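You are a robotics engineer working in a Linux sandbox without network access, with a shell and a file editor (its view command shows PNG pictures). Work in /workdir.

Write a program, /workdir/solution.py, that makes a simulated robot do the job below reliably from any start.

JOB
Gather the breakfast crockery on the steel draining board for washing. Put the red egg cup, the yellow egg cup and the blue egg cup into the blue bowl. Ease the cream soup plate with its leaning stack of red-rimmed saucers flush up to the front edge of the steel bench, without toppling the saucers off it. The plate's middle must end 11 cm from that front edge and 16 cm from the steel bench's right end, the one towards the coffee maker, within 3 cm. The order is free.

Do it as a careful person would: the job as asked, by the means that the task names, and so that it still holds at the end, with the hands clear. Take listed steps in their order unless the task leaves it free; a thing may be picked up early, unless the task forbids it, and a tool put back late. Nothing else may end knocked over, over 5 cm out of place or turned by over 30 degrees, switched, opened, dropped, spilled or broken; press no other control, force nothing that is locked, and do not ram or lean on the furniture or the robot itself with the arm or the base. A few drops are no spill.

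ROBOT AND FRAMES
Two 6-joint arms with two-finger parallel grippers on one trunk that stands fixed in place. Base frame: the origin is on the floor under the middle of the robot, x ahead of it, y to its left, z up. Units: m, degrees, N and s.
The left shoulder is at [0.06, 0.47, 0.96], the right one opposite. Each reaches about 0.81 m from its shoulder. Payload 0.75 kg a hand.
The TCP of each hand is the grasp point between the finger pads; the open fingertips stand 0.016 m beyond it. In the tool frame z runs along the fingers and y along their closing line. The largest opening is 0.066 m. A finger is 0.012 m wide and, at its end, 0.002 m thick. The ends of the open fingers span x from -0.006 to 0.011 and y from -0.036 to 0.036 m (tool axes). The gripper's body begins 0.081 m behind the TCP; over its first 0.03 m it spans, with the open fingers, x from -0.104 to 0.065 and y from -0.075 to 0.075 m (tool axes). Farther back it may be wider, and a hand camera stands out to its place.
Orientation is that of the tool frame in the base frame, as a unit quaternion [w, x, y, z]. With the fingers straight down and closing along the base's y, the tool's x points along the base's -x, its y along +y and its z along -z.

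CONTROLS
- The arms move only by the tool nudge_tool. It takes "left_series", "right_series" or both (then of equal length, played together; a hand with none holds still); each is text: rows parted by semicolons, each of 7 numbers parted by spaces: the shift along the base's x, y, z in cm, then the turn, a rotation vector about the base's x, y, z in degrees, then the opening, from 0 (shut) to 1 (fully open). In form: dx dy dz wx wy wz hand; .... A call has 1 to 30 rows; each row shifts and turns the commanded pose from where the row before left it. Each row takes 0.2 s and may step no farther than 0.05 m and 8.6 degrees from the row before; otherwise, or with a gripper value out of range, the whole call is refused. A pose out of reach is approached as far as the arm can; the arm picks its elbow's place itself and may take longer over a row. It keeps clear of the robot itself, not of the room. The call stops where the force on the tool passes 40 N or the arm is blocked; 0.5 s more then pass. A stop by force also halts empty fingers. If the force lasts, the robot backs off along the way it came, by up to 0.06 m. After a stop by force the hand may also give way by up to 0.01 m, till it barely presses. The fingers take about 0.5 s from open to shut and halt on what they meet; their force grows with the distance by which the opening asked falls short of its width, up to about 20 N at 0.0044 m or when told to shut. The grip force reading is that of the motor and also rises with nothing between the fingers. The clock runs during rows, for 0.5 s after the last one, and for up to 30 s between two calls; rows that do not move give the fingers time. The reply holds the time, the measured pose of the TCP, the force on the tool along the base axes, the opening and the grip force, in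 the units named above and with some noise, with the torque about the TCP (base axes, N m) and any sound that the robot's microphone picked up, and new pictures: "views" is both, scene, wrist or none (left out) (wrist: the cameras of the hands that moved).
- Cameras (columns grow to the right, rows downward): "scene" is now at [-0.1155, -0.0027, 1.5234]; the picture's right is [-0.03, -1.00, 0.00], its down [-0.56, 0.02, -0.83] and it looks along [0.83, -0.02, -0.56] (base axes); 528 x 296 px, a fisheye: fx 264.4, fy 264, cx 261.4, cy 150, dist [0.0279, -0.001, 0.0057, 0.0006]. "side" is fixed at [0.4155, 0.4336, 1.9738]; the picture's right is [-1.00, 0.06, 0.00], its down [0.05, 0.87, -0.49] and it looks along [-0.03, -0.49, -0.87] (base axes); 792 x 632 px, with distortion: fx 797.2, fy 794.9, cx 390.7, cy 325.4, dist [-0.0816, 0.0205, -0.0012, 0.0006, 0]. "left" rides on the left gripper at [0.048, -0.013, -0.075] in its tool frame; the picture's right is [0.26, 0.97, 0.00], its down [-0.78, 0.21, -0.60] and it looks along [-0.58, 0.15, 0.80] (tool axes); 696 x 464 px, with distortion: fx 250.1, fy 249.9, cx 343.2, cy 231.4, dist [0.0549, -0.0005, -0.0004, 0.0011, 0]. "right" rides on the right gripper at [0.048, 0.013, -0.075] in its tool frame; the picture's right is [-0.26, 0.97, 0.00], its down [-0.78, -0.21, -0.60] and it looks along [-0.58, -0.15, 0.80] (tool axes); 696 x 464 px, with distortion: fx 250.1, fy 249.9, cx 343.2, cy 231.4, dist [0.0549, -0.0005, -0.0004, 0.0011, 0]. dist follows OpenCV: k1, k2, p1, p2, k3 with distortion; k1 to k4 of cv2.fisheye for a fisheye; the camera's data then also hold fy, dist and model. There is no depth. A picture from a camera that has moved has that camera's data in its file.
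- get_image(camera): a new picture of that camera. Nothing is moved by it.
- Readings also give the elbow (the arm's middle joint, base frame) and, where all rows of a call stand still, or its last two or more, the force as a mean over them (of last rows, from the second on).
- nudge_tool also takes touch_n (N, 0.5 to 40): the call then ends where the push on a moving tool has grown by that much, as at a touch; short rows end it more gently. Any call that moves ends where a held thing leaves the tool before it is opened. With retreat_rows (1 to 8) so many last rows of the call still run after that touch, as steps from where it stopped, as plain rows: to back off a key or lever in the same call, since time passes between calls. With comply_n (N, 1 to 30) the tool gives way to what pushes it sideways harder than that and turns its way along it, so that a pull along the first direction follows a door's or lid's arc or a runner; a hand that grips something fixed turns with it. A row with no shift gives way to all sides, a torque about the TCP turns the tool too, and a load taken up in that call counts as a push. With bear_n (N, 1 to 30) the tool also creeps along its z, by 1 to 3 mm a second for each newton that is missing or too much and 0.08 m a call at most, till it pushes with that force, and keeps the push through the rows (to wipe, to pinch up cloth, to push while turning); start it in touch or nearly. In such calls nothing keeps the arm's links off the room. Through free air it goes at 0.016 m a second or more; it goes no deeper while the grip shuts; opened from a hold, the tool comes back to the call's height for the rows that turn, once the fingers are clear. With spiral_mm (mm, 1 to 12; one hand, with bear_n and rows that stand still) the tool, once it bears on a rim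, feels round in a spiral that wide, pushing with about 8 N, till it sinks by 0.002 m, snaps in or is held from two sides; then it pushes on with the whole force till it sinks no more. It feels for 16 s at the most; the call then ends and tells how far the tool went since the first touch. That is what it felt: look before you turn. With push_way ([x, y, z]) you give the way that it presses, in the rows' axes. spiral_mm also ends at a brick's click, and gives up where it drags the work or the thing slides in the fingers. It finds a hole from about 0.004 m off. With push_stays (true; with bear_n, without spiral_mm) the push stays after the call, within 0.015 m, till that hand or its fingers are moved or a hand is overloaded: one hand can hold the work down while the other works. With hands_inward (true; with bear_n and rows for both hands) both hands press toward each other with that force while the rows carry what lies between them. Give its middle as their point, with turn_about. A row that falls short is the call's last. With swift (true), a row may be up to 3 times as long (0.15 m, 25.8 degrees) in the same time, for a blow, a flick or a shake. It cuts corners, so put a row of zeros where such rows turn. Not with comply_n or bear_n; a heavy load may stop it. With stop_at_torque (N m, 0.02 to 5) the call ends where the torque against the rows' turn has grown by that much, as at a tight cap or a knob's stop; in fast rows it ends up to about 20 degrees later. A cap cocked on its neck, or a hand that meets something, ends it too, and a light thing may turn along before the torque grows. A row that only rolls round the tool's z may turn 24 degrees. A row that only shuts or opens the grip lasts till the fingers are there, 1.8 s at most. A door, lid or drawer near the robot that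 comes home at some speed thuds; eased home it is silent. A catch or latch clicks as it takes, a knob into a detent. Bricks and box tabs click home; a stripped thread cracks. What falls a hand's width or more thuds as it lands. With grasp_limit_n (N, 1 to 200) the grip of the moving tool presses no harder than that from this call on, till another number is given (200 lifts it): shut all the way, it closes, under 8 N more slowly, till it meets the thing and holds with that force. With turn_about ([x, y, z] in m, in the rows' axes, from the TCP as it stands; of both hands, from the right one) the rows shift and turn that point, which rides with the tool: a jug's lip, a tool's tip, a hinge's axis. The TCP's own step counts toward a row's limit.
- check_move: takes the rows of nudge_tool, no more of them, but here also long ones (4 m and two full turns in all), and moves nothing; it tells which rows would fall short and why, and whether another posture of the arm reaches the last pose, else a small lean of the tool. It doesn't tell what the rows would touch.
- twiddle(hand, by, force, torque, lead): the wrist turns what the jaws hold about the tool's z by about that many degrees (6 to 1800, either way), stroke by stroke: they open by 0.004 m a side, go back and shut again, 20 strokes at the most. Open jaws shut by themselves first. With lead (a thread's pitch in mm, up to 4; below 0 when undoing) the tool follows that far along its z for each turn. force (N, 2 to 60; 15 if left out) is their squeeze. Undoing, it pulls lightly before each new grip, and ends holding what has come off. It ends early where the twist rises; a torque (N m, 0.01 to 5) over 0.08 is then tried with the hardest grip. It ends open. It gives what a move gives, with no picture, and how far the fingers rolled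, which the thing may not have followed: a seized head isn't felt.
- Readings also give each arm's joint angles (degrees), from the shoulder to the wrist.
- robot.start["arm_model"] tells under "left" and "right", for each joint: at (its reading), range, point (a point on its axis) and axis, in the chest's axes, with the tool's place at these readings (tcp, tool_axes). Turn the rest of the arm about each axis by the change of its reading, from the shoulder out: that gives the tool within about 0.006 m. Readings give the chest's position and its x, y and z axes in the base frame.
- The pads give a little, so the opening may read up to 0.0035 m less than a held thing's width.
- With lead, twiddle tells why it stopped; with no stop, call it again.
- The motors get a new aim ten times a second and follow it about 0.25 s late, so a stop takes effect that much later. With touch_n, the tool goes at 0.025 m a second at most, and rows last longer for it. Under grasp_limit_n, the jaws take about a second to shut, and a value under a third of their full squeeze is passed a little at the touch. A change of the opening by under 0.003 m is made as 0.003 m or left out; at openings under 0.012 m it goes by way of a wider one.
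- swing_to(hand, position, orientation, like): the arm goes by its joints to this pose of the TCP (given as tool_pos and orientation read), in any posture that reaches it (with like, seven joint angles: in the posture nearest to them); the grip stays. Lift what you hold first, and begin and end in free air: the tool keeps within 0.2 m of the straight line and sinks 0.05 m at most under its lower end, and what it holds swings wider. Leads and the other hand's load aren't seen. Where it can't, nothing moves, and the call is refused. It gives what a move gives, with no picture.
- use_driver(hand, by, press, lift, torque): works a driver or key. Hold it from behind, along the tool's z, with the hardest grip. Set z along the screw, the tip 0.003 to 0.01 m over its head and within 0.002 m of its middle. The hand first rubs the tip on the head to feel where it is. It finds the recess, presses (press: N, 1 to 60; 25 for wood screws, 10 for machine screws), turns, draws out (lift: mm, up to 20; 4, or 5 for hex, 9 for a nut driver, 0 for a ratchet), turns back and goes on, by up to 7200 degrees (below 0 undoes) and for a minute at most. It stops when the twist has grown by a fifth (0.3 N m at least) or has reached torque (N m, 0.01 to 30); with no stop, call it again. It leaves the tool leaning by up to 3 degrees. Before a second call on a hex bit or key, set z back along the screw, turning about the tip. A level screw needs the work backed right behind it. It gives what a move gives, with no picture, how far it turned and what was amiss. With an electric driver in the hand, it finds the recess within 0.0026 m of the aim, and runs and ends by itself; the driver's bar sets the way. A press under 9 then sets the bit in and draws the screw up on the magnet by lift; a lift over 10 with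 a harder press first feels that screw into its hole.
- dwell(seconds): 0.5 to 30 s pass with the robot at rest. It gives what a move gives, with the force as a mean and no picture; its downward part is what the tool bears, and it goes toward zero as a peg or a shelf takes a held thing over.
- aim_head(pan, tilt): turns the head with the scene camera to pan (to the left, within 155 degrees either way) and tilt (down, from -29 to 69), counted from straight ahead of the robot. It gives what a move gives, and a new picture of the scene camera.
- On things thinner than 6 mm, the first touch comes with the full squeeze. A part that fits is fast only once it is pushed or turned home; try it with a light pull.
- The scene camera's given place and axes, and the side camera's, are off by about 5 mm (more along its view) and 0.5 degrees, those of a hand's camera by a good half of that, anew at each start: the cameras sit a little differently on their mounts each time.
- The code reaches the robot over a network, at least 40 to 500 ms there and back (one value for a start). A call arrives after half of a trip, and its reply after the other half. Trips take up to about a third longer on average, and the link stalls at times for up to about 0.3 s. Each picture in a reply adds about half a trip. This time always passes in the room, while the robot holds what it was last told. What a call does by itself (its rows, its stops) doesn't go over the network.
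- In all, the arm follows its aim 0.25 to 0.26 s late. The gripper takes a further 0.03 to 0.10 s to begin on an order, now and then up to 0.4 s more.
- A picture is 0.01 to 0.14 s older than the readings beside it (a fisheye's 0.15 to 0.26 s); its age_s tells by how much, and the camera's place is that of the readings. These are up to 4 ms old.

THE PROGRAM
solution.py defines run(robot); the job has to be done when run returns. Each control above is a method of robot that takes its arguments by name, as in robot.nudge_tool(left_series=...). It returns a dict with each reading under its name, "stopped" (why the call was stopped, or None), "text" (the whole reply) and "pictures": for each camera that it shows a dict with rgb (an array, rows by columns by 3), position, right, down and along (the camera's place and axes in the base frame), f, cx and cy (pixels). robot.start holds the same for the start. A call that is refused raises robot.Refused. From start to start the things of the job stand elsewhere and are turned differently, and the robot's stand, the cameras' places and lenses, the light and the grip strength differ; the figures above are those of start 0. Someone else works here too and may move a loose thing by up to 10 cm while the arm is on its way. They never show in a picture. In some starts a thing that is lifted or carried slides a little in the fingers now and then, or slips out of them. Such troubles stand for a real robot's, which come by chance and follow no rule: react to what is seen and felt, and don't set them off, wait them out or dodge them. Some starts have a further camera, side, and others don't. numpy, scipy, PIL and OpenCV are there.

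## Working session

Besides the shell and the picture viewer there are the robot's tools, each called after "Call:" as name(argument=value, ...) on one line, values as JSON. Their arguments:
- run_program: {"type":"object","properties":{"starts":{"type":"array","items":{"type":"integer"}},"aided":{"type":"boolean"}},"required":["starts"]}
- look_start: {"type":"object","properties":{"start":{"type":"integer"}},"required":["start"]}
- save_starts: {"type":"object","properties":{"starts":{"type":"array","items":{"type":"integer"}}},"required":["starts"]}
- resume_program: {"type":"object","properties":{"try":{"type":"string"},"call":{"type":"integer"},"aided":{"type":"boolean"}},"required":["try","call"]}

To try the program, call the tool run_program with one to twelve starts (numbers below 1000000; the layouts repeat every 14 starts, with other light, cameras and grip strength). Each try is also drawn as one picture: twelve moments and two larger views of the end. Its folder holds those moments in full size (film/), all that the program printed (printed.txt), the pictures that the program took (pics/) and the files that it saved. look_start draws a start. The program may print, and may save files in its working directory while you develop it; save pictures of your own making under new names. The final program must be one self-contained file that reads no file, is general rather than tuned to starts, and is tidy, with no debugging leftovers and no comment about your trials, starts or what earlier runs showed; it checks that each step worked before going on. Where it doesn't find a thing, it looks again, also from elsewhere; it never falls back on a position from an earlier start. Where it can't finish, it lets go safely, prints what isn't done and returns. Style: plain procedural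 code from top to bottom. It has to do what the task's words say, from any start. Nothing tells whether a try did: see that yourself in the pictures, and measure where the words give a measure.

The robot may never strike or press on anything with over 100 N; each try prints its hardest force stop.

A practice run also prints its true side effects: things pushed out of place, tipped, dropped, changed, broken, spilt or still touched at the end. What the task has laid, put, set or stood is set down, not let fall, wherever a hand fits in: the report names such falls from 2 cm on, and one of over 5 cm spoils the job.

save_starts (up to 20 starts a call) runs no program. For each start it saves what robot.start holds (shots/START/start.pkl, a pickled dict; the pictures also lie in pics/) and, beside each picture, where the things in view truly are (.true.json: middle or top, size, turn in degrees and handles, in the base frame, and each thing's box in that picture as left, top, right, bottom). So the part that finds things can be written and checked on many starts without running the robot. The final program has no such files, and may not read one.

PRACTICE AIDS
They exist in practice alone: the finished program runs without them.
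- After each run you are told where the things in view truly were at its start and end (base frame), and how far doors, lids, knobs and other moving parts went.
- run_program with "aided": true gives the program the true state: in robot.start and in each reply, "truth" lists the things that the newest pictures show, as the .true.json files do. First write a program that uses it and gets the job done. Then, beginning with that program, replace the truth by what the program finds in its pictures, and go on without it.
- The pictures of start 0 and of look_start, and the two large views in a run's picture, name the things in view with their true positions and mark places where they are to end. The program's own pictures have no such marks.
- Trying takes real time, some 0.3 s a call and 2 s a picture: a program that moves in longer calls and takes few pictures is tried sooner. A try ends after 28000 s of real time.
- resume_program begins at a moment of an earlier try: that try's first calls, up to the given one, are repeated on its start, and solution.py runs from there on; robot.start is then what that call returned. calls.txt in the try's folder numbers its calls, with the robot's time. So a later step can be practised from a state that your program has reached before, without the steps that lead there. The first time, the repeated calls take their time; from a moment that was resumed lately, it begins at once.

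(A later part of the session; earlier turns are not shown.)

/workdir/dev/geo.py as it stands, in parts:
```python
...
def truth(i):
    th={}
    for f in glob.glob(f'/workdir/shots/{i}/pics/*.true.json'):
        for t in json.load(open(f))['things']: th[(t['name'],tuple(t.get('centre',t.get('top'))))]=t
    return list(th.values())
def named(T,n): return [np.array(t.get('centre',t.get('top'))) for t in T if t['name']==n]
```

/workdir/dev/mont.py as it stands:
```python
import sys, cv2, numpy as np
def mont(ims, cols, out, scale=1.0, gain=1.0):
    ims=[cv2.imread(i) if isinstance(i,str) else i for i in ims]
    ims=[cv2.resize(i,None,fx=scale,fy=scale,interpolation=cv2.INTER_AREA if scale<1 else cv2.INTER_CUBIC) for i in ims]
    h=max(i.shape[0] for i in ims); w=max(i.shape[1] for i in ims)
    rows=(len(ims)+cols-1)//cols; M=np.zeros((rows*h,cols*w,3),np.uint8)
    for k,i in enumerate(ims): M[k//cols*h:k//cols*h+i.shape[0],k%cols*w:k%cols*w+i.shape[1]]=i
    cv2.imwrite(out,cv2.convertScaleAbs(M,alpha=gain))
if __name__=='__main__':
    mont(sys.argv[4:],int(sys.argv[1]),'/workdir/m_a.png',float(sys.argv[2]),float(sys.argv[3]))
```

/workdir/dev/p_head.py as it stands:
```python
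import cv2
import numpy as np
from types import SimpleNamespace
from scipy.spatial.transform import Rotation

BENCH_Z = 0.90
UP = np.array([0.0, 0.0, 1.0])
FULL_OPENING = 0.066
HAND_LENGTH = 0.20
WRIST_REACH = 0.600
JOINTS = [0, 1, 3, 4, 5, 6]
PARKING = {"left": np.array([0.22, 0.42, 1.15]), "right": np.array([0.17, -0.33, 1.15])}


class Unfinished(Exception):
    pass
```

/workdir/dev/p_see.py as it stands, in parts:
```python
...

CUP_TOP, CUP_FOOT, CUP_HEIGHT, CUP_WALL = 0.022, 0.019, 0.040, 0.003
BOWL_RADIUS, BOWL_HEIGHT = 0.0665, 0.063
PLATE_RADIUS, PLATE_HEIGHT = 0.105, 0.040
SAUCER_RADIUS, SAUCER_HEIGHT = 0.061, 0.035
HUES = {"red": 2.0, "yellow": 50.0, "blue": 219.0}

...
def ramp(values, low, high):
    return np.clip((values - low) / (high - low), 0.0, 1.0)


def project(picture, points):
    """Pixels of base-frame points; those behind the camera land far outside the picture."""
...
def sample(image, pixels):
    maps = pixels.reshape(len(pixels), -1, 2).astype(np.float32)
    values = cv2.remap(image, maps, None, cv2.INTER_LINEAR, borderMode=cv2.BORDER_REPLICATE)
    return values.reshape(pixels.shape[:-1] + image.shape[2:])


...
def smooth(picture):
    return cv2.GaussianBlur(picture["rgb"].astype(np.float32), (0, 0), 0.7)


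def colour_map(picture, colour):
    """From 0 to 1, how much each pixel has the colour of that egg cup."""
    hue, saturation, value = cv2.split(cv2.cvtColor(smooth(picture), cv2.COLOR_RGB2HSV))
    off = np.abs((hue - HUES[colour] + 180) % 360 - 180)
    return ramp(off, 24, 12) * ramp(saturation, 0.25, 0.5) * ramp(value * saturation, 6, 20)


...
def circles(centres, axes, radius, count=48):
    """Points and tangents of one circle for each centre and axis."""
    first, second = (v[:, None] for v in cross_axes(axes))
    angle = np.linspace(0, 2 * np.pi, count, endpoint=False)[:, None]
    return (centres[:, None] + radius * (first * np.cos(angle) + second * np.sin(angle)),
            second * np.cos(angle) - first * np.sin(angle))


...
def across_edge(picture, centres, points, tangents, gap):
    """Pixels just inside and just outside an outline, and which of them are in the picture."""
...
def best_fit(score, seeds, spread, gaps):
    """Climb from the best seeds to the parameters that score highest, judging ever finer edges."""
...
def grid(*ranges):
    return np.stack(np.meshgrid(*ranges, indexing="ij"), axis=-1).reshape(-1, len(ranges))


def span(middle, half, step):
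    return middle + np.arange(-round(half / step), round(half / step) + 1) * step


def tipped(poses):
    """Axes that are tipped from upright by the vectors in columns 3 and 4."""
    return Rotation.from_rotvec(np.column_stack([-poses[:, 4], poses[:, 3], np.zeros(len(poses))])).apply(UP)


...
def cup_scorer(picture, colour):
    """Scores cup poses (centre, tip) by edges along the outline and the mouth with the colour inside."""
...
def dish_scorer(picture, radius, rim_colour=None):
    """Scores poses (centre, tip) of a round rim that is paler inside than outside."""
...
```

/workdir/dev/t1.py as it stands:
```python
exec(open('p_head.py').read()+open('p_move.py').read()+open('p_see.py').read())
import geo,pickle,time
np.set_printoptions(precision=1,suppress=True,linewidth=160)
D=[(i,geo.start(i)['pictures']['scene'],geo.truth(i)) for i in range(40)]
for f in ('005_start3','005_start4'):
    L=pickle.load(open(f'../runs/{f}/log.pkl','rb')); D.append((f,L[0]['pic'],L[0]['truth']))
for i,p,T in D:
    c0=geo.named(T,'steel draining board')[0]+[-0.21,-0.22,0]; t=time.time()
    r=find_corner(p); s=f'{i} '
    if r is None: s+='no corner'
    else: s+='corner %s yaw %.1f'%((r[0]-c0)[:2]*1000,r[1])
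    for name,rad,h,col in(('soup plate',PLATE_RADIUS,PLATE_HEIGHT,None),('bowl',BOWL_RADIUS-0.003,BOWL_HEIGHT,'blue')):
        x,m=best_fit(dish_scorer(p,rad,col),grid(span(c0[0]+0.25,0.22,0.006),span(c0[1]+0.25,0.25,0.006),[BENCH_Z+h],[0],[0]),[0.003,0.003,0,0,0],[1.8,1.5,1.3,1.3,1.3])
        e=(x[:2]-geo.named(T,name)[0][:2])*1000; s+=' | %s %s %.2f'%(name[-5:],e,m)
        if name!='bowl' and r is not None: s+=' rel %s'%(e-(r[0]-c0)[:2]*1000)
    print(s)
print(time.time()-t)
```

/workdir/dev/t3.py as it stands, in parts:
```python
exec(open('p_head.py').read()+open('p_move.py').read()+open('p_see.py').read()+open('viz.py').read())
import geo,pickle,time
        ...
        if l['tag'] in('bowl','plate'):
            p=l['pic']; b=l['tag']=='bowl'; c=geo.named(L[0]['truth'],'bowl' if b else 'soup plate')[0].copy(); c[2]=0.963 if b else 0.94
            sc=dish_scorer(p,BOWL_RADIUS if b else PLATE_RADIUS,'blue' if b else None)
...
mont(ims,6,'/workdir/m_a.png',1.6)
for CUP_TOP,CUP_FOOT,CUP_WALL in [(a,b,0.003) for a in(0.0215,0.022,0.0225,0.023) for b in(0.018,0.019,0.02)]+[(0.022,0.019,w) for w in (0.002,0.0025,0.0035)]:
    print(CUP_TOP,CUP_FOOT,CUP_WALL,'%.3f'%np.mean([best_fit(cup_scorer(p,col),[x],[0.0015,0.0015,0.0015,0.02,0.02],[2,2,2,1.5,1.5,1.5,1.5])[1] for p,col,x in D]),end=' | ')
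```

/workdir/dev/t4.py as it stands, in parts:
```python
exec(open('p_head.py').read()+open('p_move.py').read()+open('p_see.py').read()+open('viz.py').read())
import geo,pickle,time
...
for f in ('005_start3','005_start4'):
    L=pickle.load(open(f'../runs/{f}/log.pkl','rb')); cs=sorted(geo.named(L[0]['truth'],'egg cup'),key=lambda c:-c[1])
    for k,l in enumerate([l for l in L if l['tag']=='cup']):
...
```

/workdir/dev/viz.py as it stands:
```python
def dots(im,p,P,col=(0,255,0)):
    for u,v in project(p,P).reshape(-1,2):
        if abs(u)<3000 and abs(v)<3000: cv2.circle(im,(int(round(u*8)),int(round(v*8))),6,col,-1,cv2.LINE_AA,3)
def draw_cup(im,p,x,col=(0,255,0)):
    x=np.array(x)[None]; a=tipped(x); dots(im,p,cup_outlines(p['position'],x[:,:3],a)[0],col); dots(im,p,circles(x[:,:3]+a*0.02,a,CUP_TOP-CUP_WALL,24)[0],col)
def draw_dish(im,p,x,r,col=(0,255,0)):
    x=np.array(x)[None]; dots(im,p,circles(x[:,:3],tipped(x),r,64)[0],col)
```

View /workdir/m_a.png

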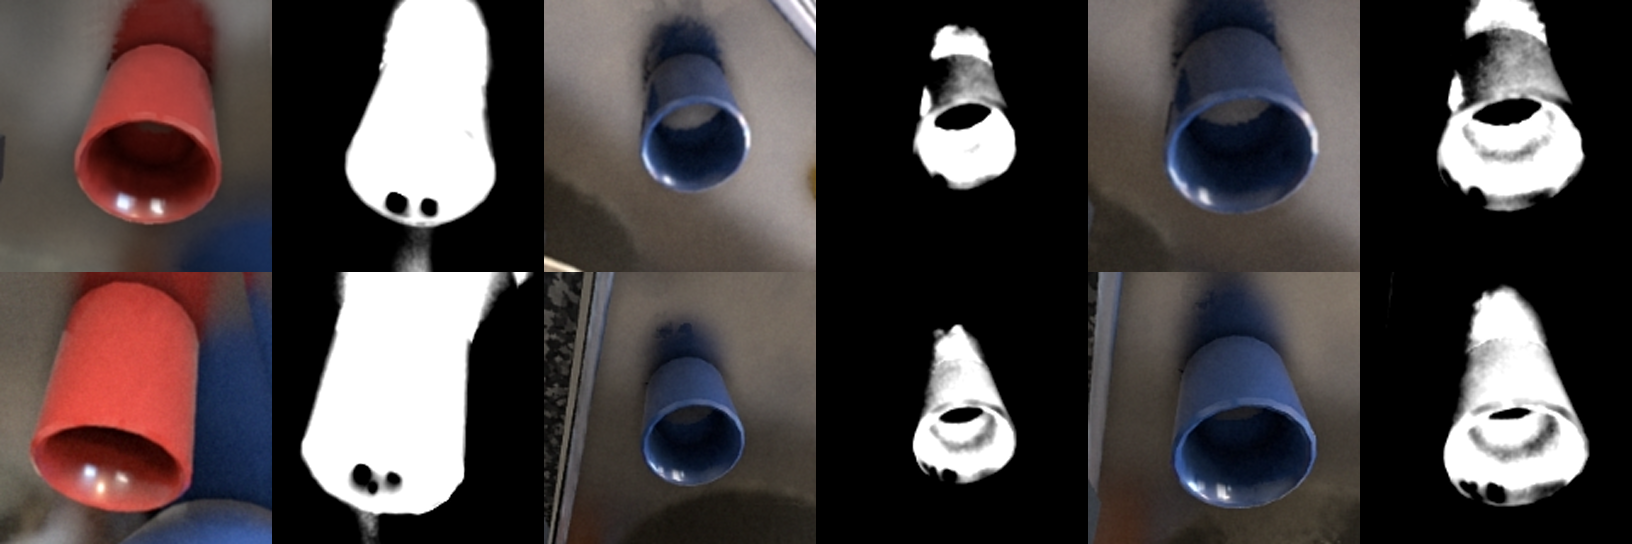

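```bash
cd /workdir/dev; python - <<'E'
s=open('p_see.py').read()
s=s.replace('''CUP_TOP, CUP_FOOT, CUP_HEIGHT, CUP_WALL = 0.022, 0.019, 0.040, 0.003''','''CUP_TOP, CUP_FOOT, CUP_HEIGHT, CUP_WALL = 0.022, 0.019, 0.040, 0.0033''')
s=s.replace('''HUES = {"red": 2.0, "yellow": 50.0, "blue": 219.0}''','''HUES = {"red": 2.0, "yellow": 50.0, "blue": 222.0}
SATURATIONS = {"red": (0.25, 0.5), "yellow": (0.3, 0.55), "blue": (0.08, 0.3)}''')
s=s.replace('''ramp(saturation, 0.25, 0.5) * ramp(value * saturation, 6, 20)''','''ramp(saturation, *SATURATIONS[colour]) * ramp(value * saturation, 4, 14)''')
open('p_see.py','w').write(s)
s=open('t3.py').read()
s=s[:s.index('for CUP_TOP')]
open('t3.py','w').write(s)
E
python t3.py; python t1.py
```

```text
005_start3 red [  6.5  -0.4 -19.3] 0.74 [  7.8  -0.5 -20.9] [ 2.7 -3.1] 0.83 0.3s
005_start3 red [-0.8  6.7  3.2] 0.84 [-0.7  6.7  3.1] [-1.4  0.2] 0.86 0.2s
005_start3 yellow [-0.4  8.9  5.8] 0.91 [-0.2  8.7  5.7] [-1.2  0.5] 0.92 0.2s
005_start3 yellow [1.  7.7 4.2] 0.90 [1.1 7.7 4.2] [-1.4  0.8] 0.91 0.3s
005_start3 blue [-7.8 -1.4 -5.4] 0.69 [-7.3 -0.8 -6.9] [ 1.2 -0.2] 0.71 0.3s
005_start3 blue [-9.8 -5.5  4.2] 0.64 [-9.5 -5.1  4. ] [-0.6 -1. ] 0.65 0.3s
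005_start3 bowl [ 1.   3.  -2.2] [-0.7 -0.7] 0.74
005_start3 bowl [ 1.6  3.4 -2.2] [-0.3 -0.5] 0.67
005_start3 plate [ 10.7   4.7 -24.7] [-0.1  0.3] 0.39
005_start3 plate [ 10.3   4.7 -18.2] [-0.3 -0.4] 0.33
005_start4 red [-6.  -2.2  5.5] 0.77 [-5.8 -2.4  6. ] [-1.9  2.9] 0.87 0.3s
005_start4 red [-4.7 -2.1  2.7] 0.72 [-5.2 -2.   3.6] [-1.7  2.4] 0.83 0.3s
005_start4 yellow [-6.  -1.8  4.3] 0.72 [-6.8 -1.   5.9] [0.2 2.8] 0.81 0.3s
005_start4 yellow [-6.  -1.2  2.6] 0.73 [-6.4 -0.8  3.2] [-0.5  3.3] 0.84 0.3s
005_start4 blue [1.  4.4 4.3] 0.80 [-0.8  3.6  8.5] [-2.8 -0.8] 0.89 0.3s
005_start4 blue [-2.   3.4  6.6] 0.74 [-2.1  3.4  6.8] [-2.5 -1.3] 0.82 0.3s
005_start4 bowl [-1.8 -4.5  0.2] [-1.1  1.8] 0.82
005_start4 bowl [-2.8 -3.3  0. ] [-1.4  2.2] 0.79
005_start4 plate [-0.5  3.5  5.2] [-1.6 -1.2] 0.55
005_start4 plate [-1.   3.4  5. ] [-1.3 -0.7] 0.44
0 corner [ 16.8 -13.9] yaw 0.5 | plate [15.6  3.7] 0.36 rel [-1.1 17.6] | bowl [14.8 -5.8] 0.38
1 no corner | plate [ 0.6 -4.3] 0.60 | bowl [ 1.3 -8.9] 0.40
2 corner [ 8.6 -0.8] yaw 0.5 | plate [-0.8  6.3] 0.74 rel [-9.5  7.1] | bowl [0.4 4.1] 0.42
3 corner [  0.4 -18.9] yaw 0.5 | plate [-2.3 -8.5] 0.58 rel [-2.7 10.5] | bowl [-21.5  12.2] 0.27
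4 no corner | plate [ 0.2 -3.8] 0.61 | bowl [ 178.  -308.1] 0.26
5 corner [  3.3 -10. ] yaw -0.5 | plate [-2.  -3.1] 0.53 rel [-5.3  6.9] | bowl [ -0.9 -12.2] 0.39
6 corner [ 10.2 -11. ] yaw 0.5 | plate [ 4.7 -0.9] 0.54 rel [-5.4 10. ] | bowl [ 4.  -8.5] 0.38
7 corner [ 5.2 -6.4] yaw 0.5 | plate [-1.8  0.9] 0.59 rel [-7.   7.3] | bowl [-4.3 -3.7] 0.35
8 corner [ 5.5 -3.8] yaw 1.0 | plate [-6.1  4.7] 0.70 rel [-11.6   8.4] | bowl [-8.2 -0. ] 0.46
9 corner [ 12.9 -13.4] yaw 0.5 | plate [ 8.7 -4.1] 0.53 rel [-4.2  9.3] | bowl [ 9.5 -8.4] 0.36
10 no corner | plate [-14.1  -2.7] 0.58 | bowl [-142.4 -273.7] 0.21
11 corner [4. 5.] yaw 0.0 | plate [-0.1 11. ] 0.67 rel [-4.1  6. ] | bowl [0.9 7.3] 0.42
12 corner [11. -8.] yaw 0.0 | plate [ 7.1 -1.9] 0.56 rel [-3.9  6.1] | bowl [ 7.8 -2.7] 0.27
13 corner [ 9.4 -0.8] yaw 1.0 | plate [-0.5  7.3] 0.67 rel [-10.    8.1] | bowl [-5.5  7.9] 0.44
14 corner [  8.8 -18. ] yaw 0.5 | plate [ 5.8 -2.4] 0.48 rel [-3.  15.6] | bowl [-0.1 -4.9] 0.27
15 corner [ 7.6 -1.4] yaw 0.5 | plate [-2.1  7.4] 0.72 rel [-9.8  8.8] | bowl [-1.   3.2] 0.39
16 no corner | plate [-2.9  9.9] 0.78 | bowl [-3.3  5.3] 0.36
17 corner [9.1 6.2] yaw 0.5 | plate [ 6.9 15.8] 0.50 rel [-2.3  9.6] | bowl [ 7.9 14.6] 0.34
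18 corner [ -1.3 -13.1] yaw 0.5 | plate [-11.  -4.] 0.54 rel [-9.8  9.1] | bowl [ 167.  -306.8] 0.31
19 corner [ 10. -11.] yaw 0.0 | plate [ 0.4 -7.7] 0.77 rel [-9.6  3.3] | bowl [  1.9 -14.2] 0.47
20 corner [ 17.5 -16.8] yaw 1.0 | plate [ 8.6 -1. ] 0.58 rel [-8.8 15.8] | bowl [ 6.2 -6.6] 0.41
21 corner [11.2 -4.4] yaw 0.5 | plate [9.8 5.5] 0.61 rel [-1.4  9.9] | bowl [9.6 4.9] 0.38
22 corner [  1.7 -14.1] yaw -0.5 | plate [ -1.1 -11.3] 0.53 rel [-2.8  2.8] | bowl [  0.7 -13.2] 0.35
23 corner [-4.7  8.5] yaw -0.5 | plate [-7.8  9.3] 0.66 rel [-3.2  0.8] | bowl [-4.9  8.2] 0.43
24 corner [ 17. -20.] yaw 0.0 | plate [ 19.3 -10.6] 0.43 rel [2.3 9.4] | bowl [ 24.4 -13. ] 0.40
25 corner [-6.  1.] yaw 0.0 | plate [-12.6   4.2] 0.83 rel [-6.6  3.2] | bowl [-12.5   0.9] 0.49
26 corner [ 7.4 -0.6] yaw -0.5 | plate [5.5 0.2] 0.72 rel [-1.9  0.8] | bowl [ 6.3 -1.3] 0.39
27 corner [  7.3 -10.4] yaw 0.5 | plate [3.8 0.6] 0.44 rel [-3.4 11. ] | bowl [ 7.5 -2.2] 0.35
28 corner [ 0. -7.] yaw 0.0 | plate [-2.8 -0.3] 0.74 rel [-2.8  6.7] | bowl [-3.2 -2.4] 0.49
29 corner [-8.6 -4.5] yaw -0.5 | plate [-15.9  -3.1] 0.86 rel [-7.3  1.3] | bowl [-12.8  -7.6] 0.44
30 corner [ 10.5 -11.7] yaw 1.0 | plate [4.6 2.4] 0.51 rel [-5.9 14.1] | bowl [5.3 0.3] 0.40
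31 corner [ 8. -2.] yaw 0.0 | plate [5.8 4.8] 0.55 rel [-2.2  6.8] | bowl [ 8.6 -3.8] 0.35
32 corner [ 24.8 -15.8] yaw 0.5 | plate [21.7 -3.7] 0.39 rel [-3.  12.1] | bowl [31.5 -6.1] 0.41
33 corner [ 5.7 -9. ] yaw 0.5 | plate [-2.2 -0.1] 0.69 rel [-7.9  8.9] | bowl [-0.2 -4.4] 0.42
34 corner [4.1 1. ] yaw 0.5 | plate [-1.8 11.7] 0.54 rel [-5.8 10.7] | bowl [-0.7  7.6] 0.42
35 corner [ 19.7 -10.7] yaw -0.5 | plate [19.3 -5.5] 0.50 rel [-0.5  5.2] | bowl [23.6 -7.8] 0.29
36 corner [ 8. -1.] yaw 0.0 | plate [5.1 5.4] 0.55 rel [-2.9  6.4] | bowl [4.5 2.1] 0.31
37 corner [1.7 1.5] yaw 0.5 | plate [-6.8  6.8] 0.64 rel [-8.5  5.3] | bowl [-8.4  2.4] 0.38
38 corner [5. 1.] yaw 0.0 | plate [1.  6.8] 0.67 rel [-4.   5.8] | bowl [0.3 0. ] 0.28
39 no corner | plate [-13.1   8.8] 0.74 | bowl [-13.5   3.3] 0.45
005_start3 corner [ -1.7 -11.9] yaw 0.5 | plate [-5.8 -2.3] 0.67 rel [-4.1  9.7] | bowl [-7.  -3.6] 0.47
005_start4 corner [  6. -13.] yaw 0.0 | plate [ 5.5 -5.1] 0.56 rel [-0.5  7.9] | bowl [ 5.3 -5.1] 0.42
0.5143063068389893
```

```bash
cd /workdir/dev; cat > t5.py <<'E'
exec(open('p_head.py').read()+open('p_move.py').read()+open('p_see.py').read()+open('viz.py').read())
import geo,pickle,time
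from mont import mont
np.set_printoptions(precision=1,suppress=True,linewidth=160)
ims=[]
for f in ('005_start3','005_start4'):
    L=pickle.load(open(f'../runs/{f}/log.pkl','rb')); cs=sorted(geo.named(L[0]['truth'],'egg cup'),key=lambda c:-c[1])
    for l in L:
        if l['tag']=='plate':
            p=l['pic']; c=geo.named(L[0]['truth'],'soup plate')[0].copy(); c[2]=0.94
            sc=dish_scorer(p,PLATE_RADIUS)
            x,m=best_fit(sc,grid(span(c[0],0.02,0.002),span(c[1],0.02,0.002),span(c[2]+0.004,0.008,0.002),[0],[0]),[0.001,0.001,0.001,0.02,0.02],[3,3,2,2,2,2])
            print(f,(x[:3]-c)*1000,np.degrees(x[3:]),'%.2f'%m)
            im=p['rgb'][...,::-1].copy(); draw_dish(im,p,x,PLATE_RADIUS); ims.append(im[:300])
            # ring search
            res=[]
            for r in np.arange(0.06,0.104,0.0005):
                for dz in np.arange(-0.03,0.001,0.0005):
                    y=x.copy(); y[:3]+=tipped(x[None])[0]*dz; res.append((dish_scorer.__call__ and 0,r,dz))
            img=np.log(smooth(p)[...,0]+12); out=[]
            for r in np.arange(0.066,0.104,0.001):
                dz=np.arange(-0.03,0.001,0.0005); X=np.repeat(x[None],len(dz),0); X[:,:3]+=tipped(x[None])*dz[:,None]
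                pts,tg=circles(X[:,:3],tipped(X),r,128); i,o,s=across_edge(p,X[:,:3],pts,tg,1.5); e=(s*np.tanh(1.5*(sample(img,i)-sample(img,o)))).mean(1)
                out.append(e)
            out=np.array(out)
            from scipy.ndimage import maximum_filter
            for sg in(1,-1):
                o=sg*out; pk=np.argwhere((o==maximum_filter(o,5))&(o>0.12)); print('  ',sg,[(round(66+a,1),round(-30+b*.5,1),round(o[a,b],2)) for a,b in pk])
mont(ims,2,'/workdir/m_a.png',1.1)
E
python t5.py | sed 's/np.float64//g;s/np.int64//g'
```

```text
005_start3 [-8.7 -1.3  4. ] [-0.3 -0.5] 0.37
   1 [((75), (-2.0), np.float32(0.14)), ((89), (-16.0), np.float32(0.13)), ((91), (-8.0), np.float32(0.31)), ((100), (-2.0), np.float32(0.29))]
   -1 [((77), (-1.0), np.float32(0.13)), ((96), (-8.5), np.float32(0.16)), ((97), (-3.5), np.float32(0.37)), ((101), (-0.5), np.float32(0.32)), ((102), (-8.0), np.float32(0.14))]
005_start3 [-9.1 -1.6  3.2] [-0.8  0.1] 0.40
   1 [((90), (-7.5), np.float32(0.25)), ((91), (-5.0), np.float32(0.17)), ((100), (-1.5), np.float32(0.15))]
   -1 [((97), (-3.5), np.float32(0.23)), ((101), (-0.5), np.float32(0.25))]
005_start4 [-0.3  3.5  5.1] [-1.6 -1.1] 0.55
   1 [((74), (-4.5), np.float32(0.13)), ((75), (-2.0), np.float32(0.16)), ((88), (-15.5), np.float32(0.16)), ((90), (-7.5), np.float32(0.37)), ((100), (-1.0), np.float32(0.35))]
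   -1 [((78), (-2.0), np.float32(0.14)), ((97), (-3.0), np.float32(0.44)), ((100), (-11.0), np.float32(0.14)), ((101), (-7.5), np.float32(0.16)), ((101), (0.0), np.float32(0.43))]
005_start4 [-1.1  3.6  5.1] [-1.2 -0.7] 0.44
   1 [((90), (-7.5), np.float32(0.27)), ((100), (-1.0), np.float32(0.3))]
   -1 [((95), (-8.0), np.float32(0.14)), ((97), (-3.0), np.float32(0.34)), ((101), (-6.0), np.float32(0.13)), ((101), (-0.5), np.float32(0.33))]
```

View /workdir/m_a.png

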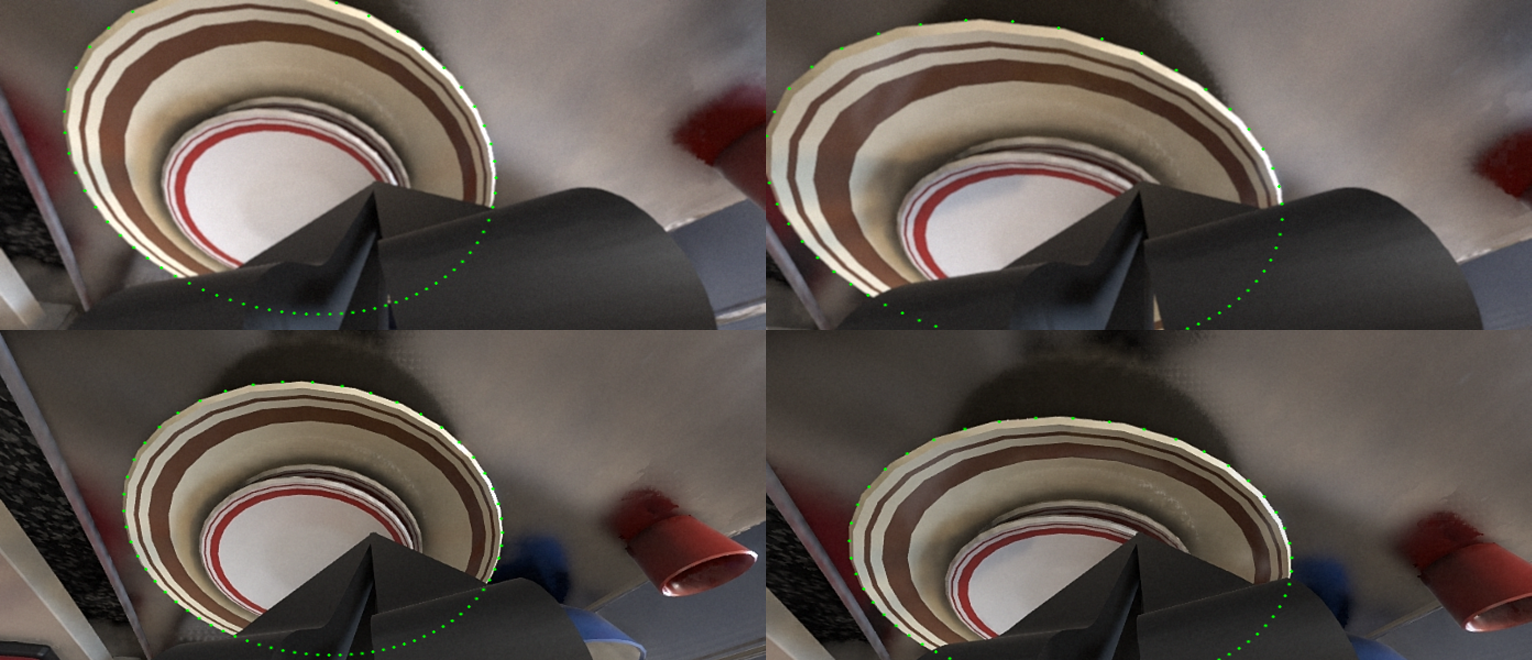

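```bash
cd /workdir/dev; cat > t6.py <<'E'
import geo,numpy as np
np.set_printoptions(precision=3,suppress=True,linewidth=200)
for i in range(14):
    T=geo.truth(i)+geo.truth(i+14); c0=geo.named(T,'steel draining board')[0]+[-0.21,-0.22,0]
    T=geo.truth(i)
    b=geo.named(T,'bowl')[0]; cs=sorted(geo.named(T,'egg cup'),key=lambda c:-c[1]); pl=geo.named(T,'soup plate')[0]
    dl=lambda p:np.hypot(p[0]-.06,p[1]-.47); dr=lambda p:np.hypot(p[0]-.06,p[1]+.47)
    print(i,c0[:2],'bowl',(b-c0)[:2],'L%.2f R%.2f'%(dl(b),dr(b)),'|',' '.join('%s L%.2f R%.2f'%((c-c0)[:2],dl(c),dr(c)) for c in cs))
E
python t6.py
```

```text
0 [ 0.34 -0.3 ] bowl [0.22  0.374] L0.64 R0.74 | [0.07  0.362] L0.54 R0.64 [0.105 0.25 ] L0.65 R0.57 [0.059 0.042] L0.80 R0.40
1 [ 0.29 -0.3 ] bowl [0.26  0.353] L0.64 R0.72 | [0.116 0.329] L0.56 R0.61 [0.092 0.253] L0.61 R0.53 [0.081 0.034] L0.80 R0.37
2 [ 0.24 -0.3 ] bowl [0.275 0.369] L0.61 R0.71 | [0.117 0.301] L0.56 R0.56 [0.039 0.263] L0.55 R0.49 [0.065 0.048] L0.76 R0.33
3 [ 0.24 -0.25] bowl [0.315 0.355] L0.62 R0.76 | [0.107 0.388] L0.44 R0.67 [0.043 0.283] L0.49 R0.55 [0.056 0.15 ] L0.62 R0.44
4 [ 0.34 -0.3 ] bowl [0.305 0.375] L0.71 R0.80 | [0.18  0.386] L0.60 R0.72 [0.04  0.259] L0.60 R0.54 [0.086 0.049] L0.81 R0.43
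5 [ 0.34 -0.3 ] bowl [0.225 0.36 ] L0.65 R0.73 | [0.099 0.395] L0.53 R0.68 [0.032 0.268] L0.59 R0.54 [0.081 0.071] L0.79 R0.43
6 [ 0.34 -0.35] bowl [0.248 0.364] L0.70 R0.72 | [0.09  0.376] L0.58 R0.62 [0.066 0.278] L0.64 R0.53 [0.074 0.19 ] L0.72 R0.47
7 [ 0.29 -0.25] bowl [0.182 0.383] L0.53 R0.73 | [0.045 0.373] L0.44 R0.65 [0.118 0.197] L0.63 R0.54 [0.051 0.118] L0.66 R0.44
8 [ 0.24 -0.25] bowl [0.185 0.347] L0.52 R0.67 | [0.037 0.384] L0.40 R0.64 [0.038 0.311] L0.46 R0.57 [0.085 0.209] L0.58 R0.50
9 [ 0.29 -0.2 ] bowl [0.239 0.35 ] L0.57 R0.78 | [0.091 0.392] L0.42 R0.74 [0.107 0.197] L0.58 R0.58 [0.047 0.102] L0.63 R0.46
10 [ 0.29 -0.3 ] bowl [0.331 0.374] L0.69 R0.78 | [0.197 0.367] L0.59 R0.69 [0.078 0.27 ] L0.59 R0.54 [0.064 0.148] L0.69 R0.43
11 [ 0.29 -0.3 ] bowl [0.214 0.385] L0.59 R0.71 | [0.032 0.394] L0.46 R0.62 [0.099 0.183] L0.67 R0.48 [0.05  0.041] L0.78 R0.35
12 [ 0.29 -0.3 ] bowl [0.288 0.378] L0.65 R0.75 | [0.04  0.405] L0.45 R0.64 [0.161 0.321] L0.60 R0.63 [0.055 0.199] L0.64 R0.47
13 [ 0.29 -0.25] bowl [0.292 0.368] L0.63 R0.79 | [0.041 0.407] L0.41 R0.68 [0.081 0.32 ] L0.51 R0.62 [0.032 0.114] L0.66 R0.42
```

```bash
cd /workdir/dev; cat > t7.py <<'E'
exec(open('p_head.py').read()+open('p_move.py').read()+open('p_see.py').read()+open('viz.py').read())
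import geo,pickle,time
from mont import mont
np.set_printoptions(precision=1,suppress=True,linewidth=160)
L=pickle.load(open(f'../runs/005_start3/log.pkl','rb')); cs=sorted(geo.named(L[0]['truth'],'egg cup'),key=lambda c:-c[1])
l=[l for l in L if l['tag']=='cup'][0]; p=l['pic']; c=cs[0]; ims=[]
for d in ([7.8,-.5,-20.9],[-.7,6.7,3.1]):
    x,m=best_fit(cup_scorer(p,'red'),[[*(c+np.array(d)/1000),0,0]],[0.001,0.001,0.001,0.03,0.03],[2,2,2,1.5,1.5,1.5,1.5])
    print((x[:3]-c)*1000,np.degrees(x[3:]),m,[cup_scorer(p,'red')(x[None],g) for g in (4,3,2)])
    u,v=project(p,c).astype(int); im=cv2.resize(p['rgb'][v-60:v+60,u-60:u+60,::-1],None,fx=4,fy=4,interpolation=cv2.INTER_CUBIC)
    q=dict(p,f=p['f']*4,fy=p['fy']*4,cx=(p['cx']-u+60+.5)*4-.5,cy=(p['cy']-v+60+.5)*4-.5); draw_cup(im,q,x); ims.append(im)
mont(ims,2,'/workdir/m_a.png',1)
E
python t7.py
```

```text
[  7.8  -0.5 -21. ] [ 2.7 -2.9] 0.8332221 [array([1.1], dtype=float32), array([1.], dtype=float32), array([0.9], dtype=float32)]
[-2.2  7.3  4.3] [-2.   0.5] 0.8495836 [array([1.], dtype=float32), array([1.], dtype=float32), array([0.9], dtype=float32)]
```

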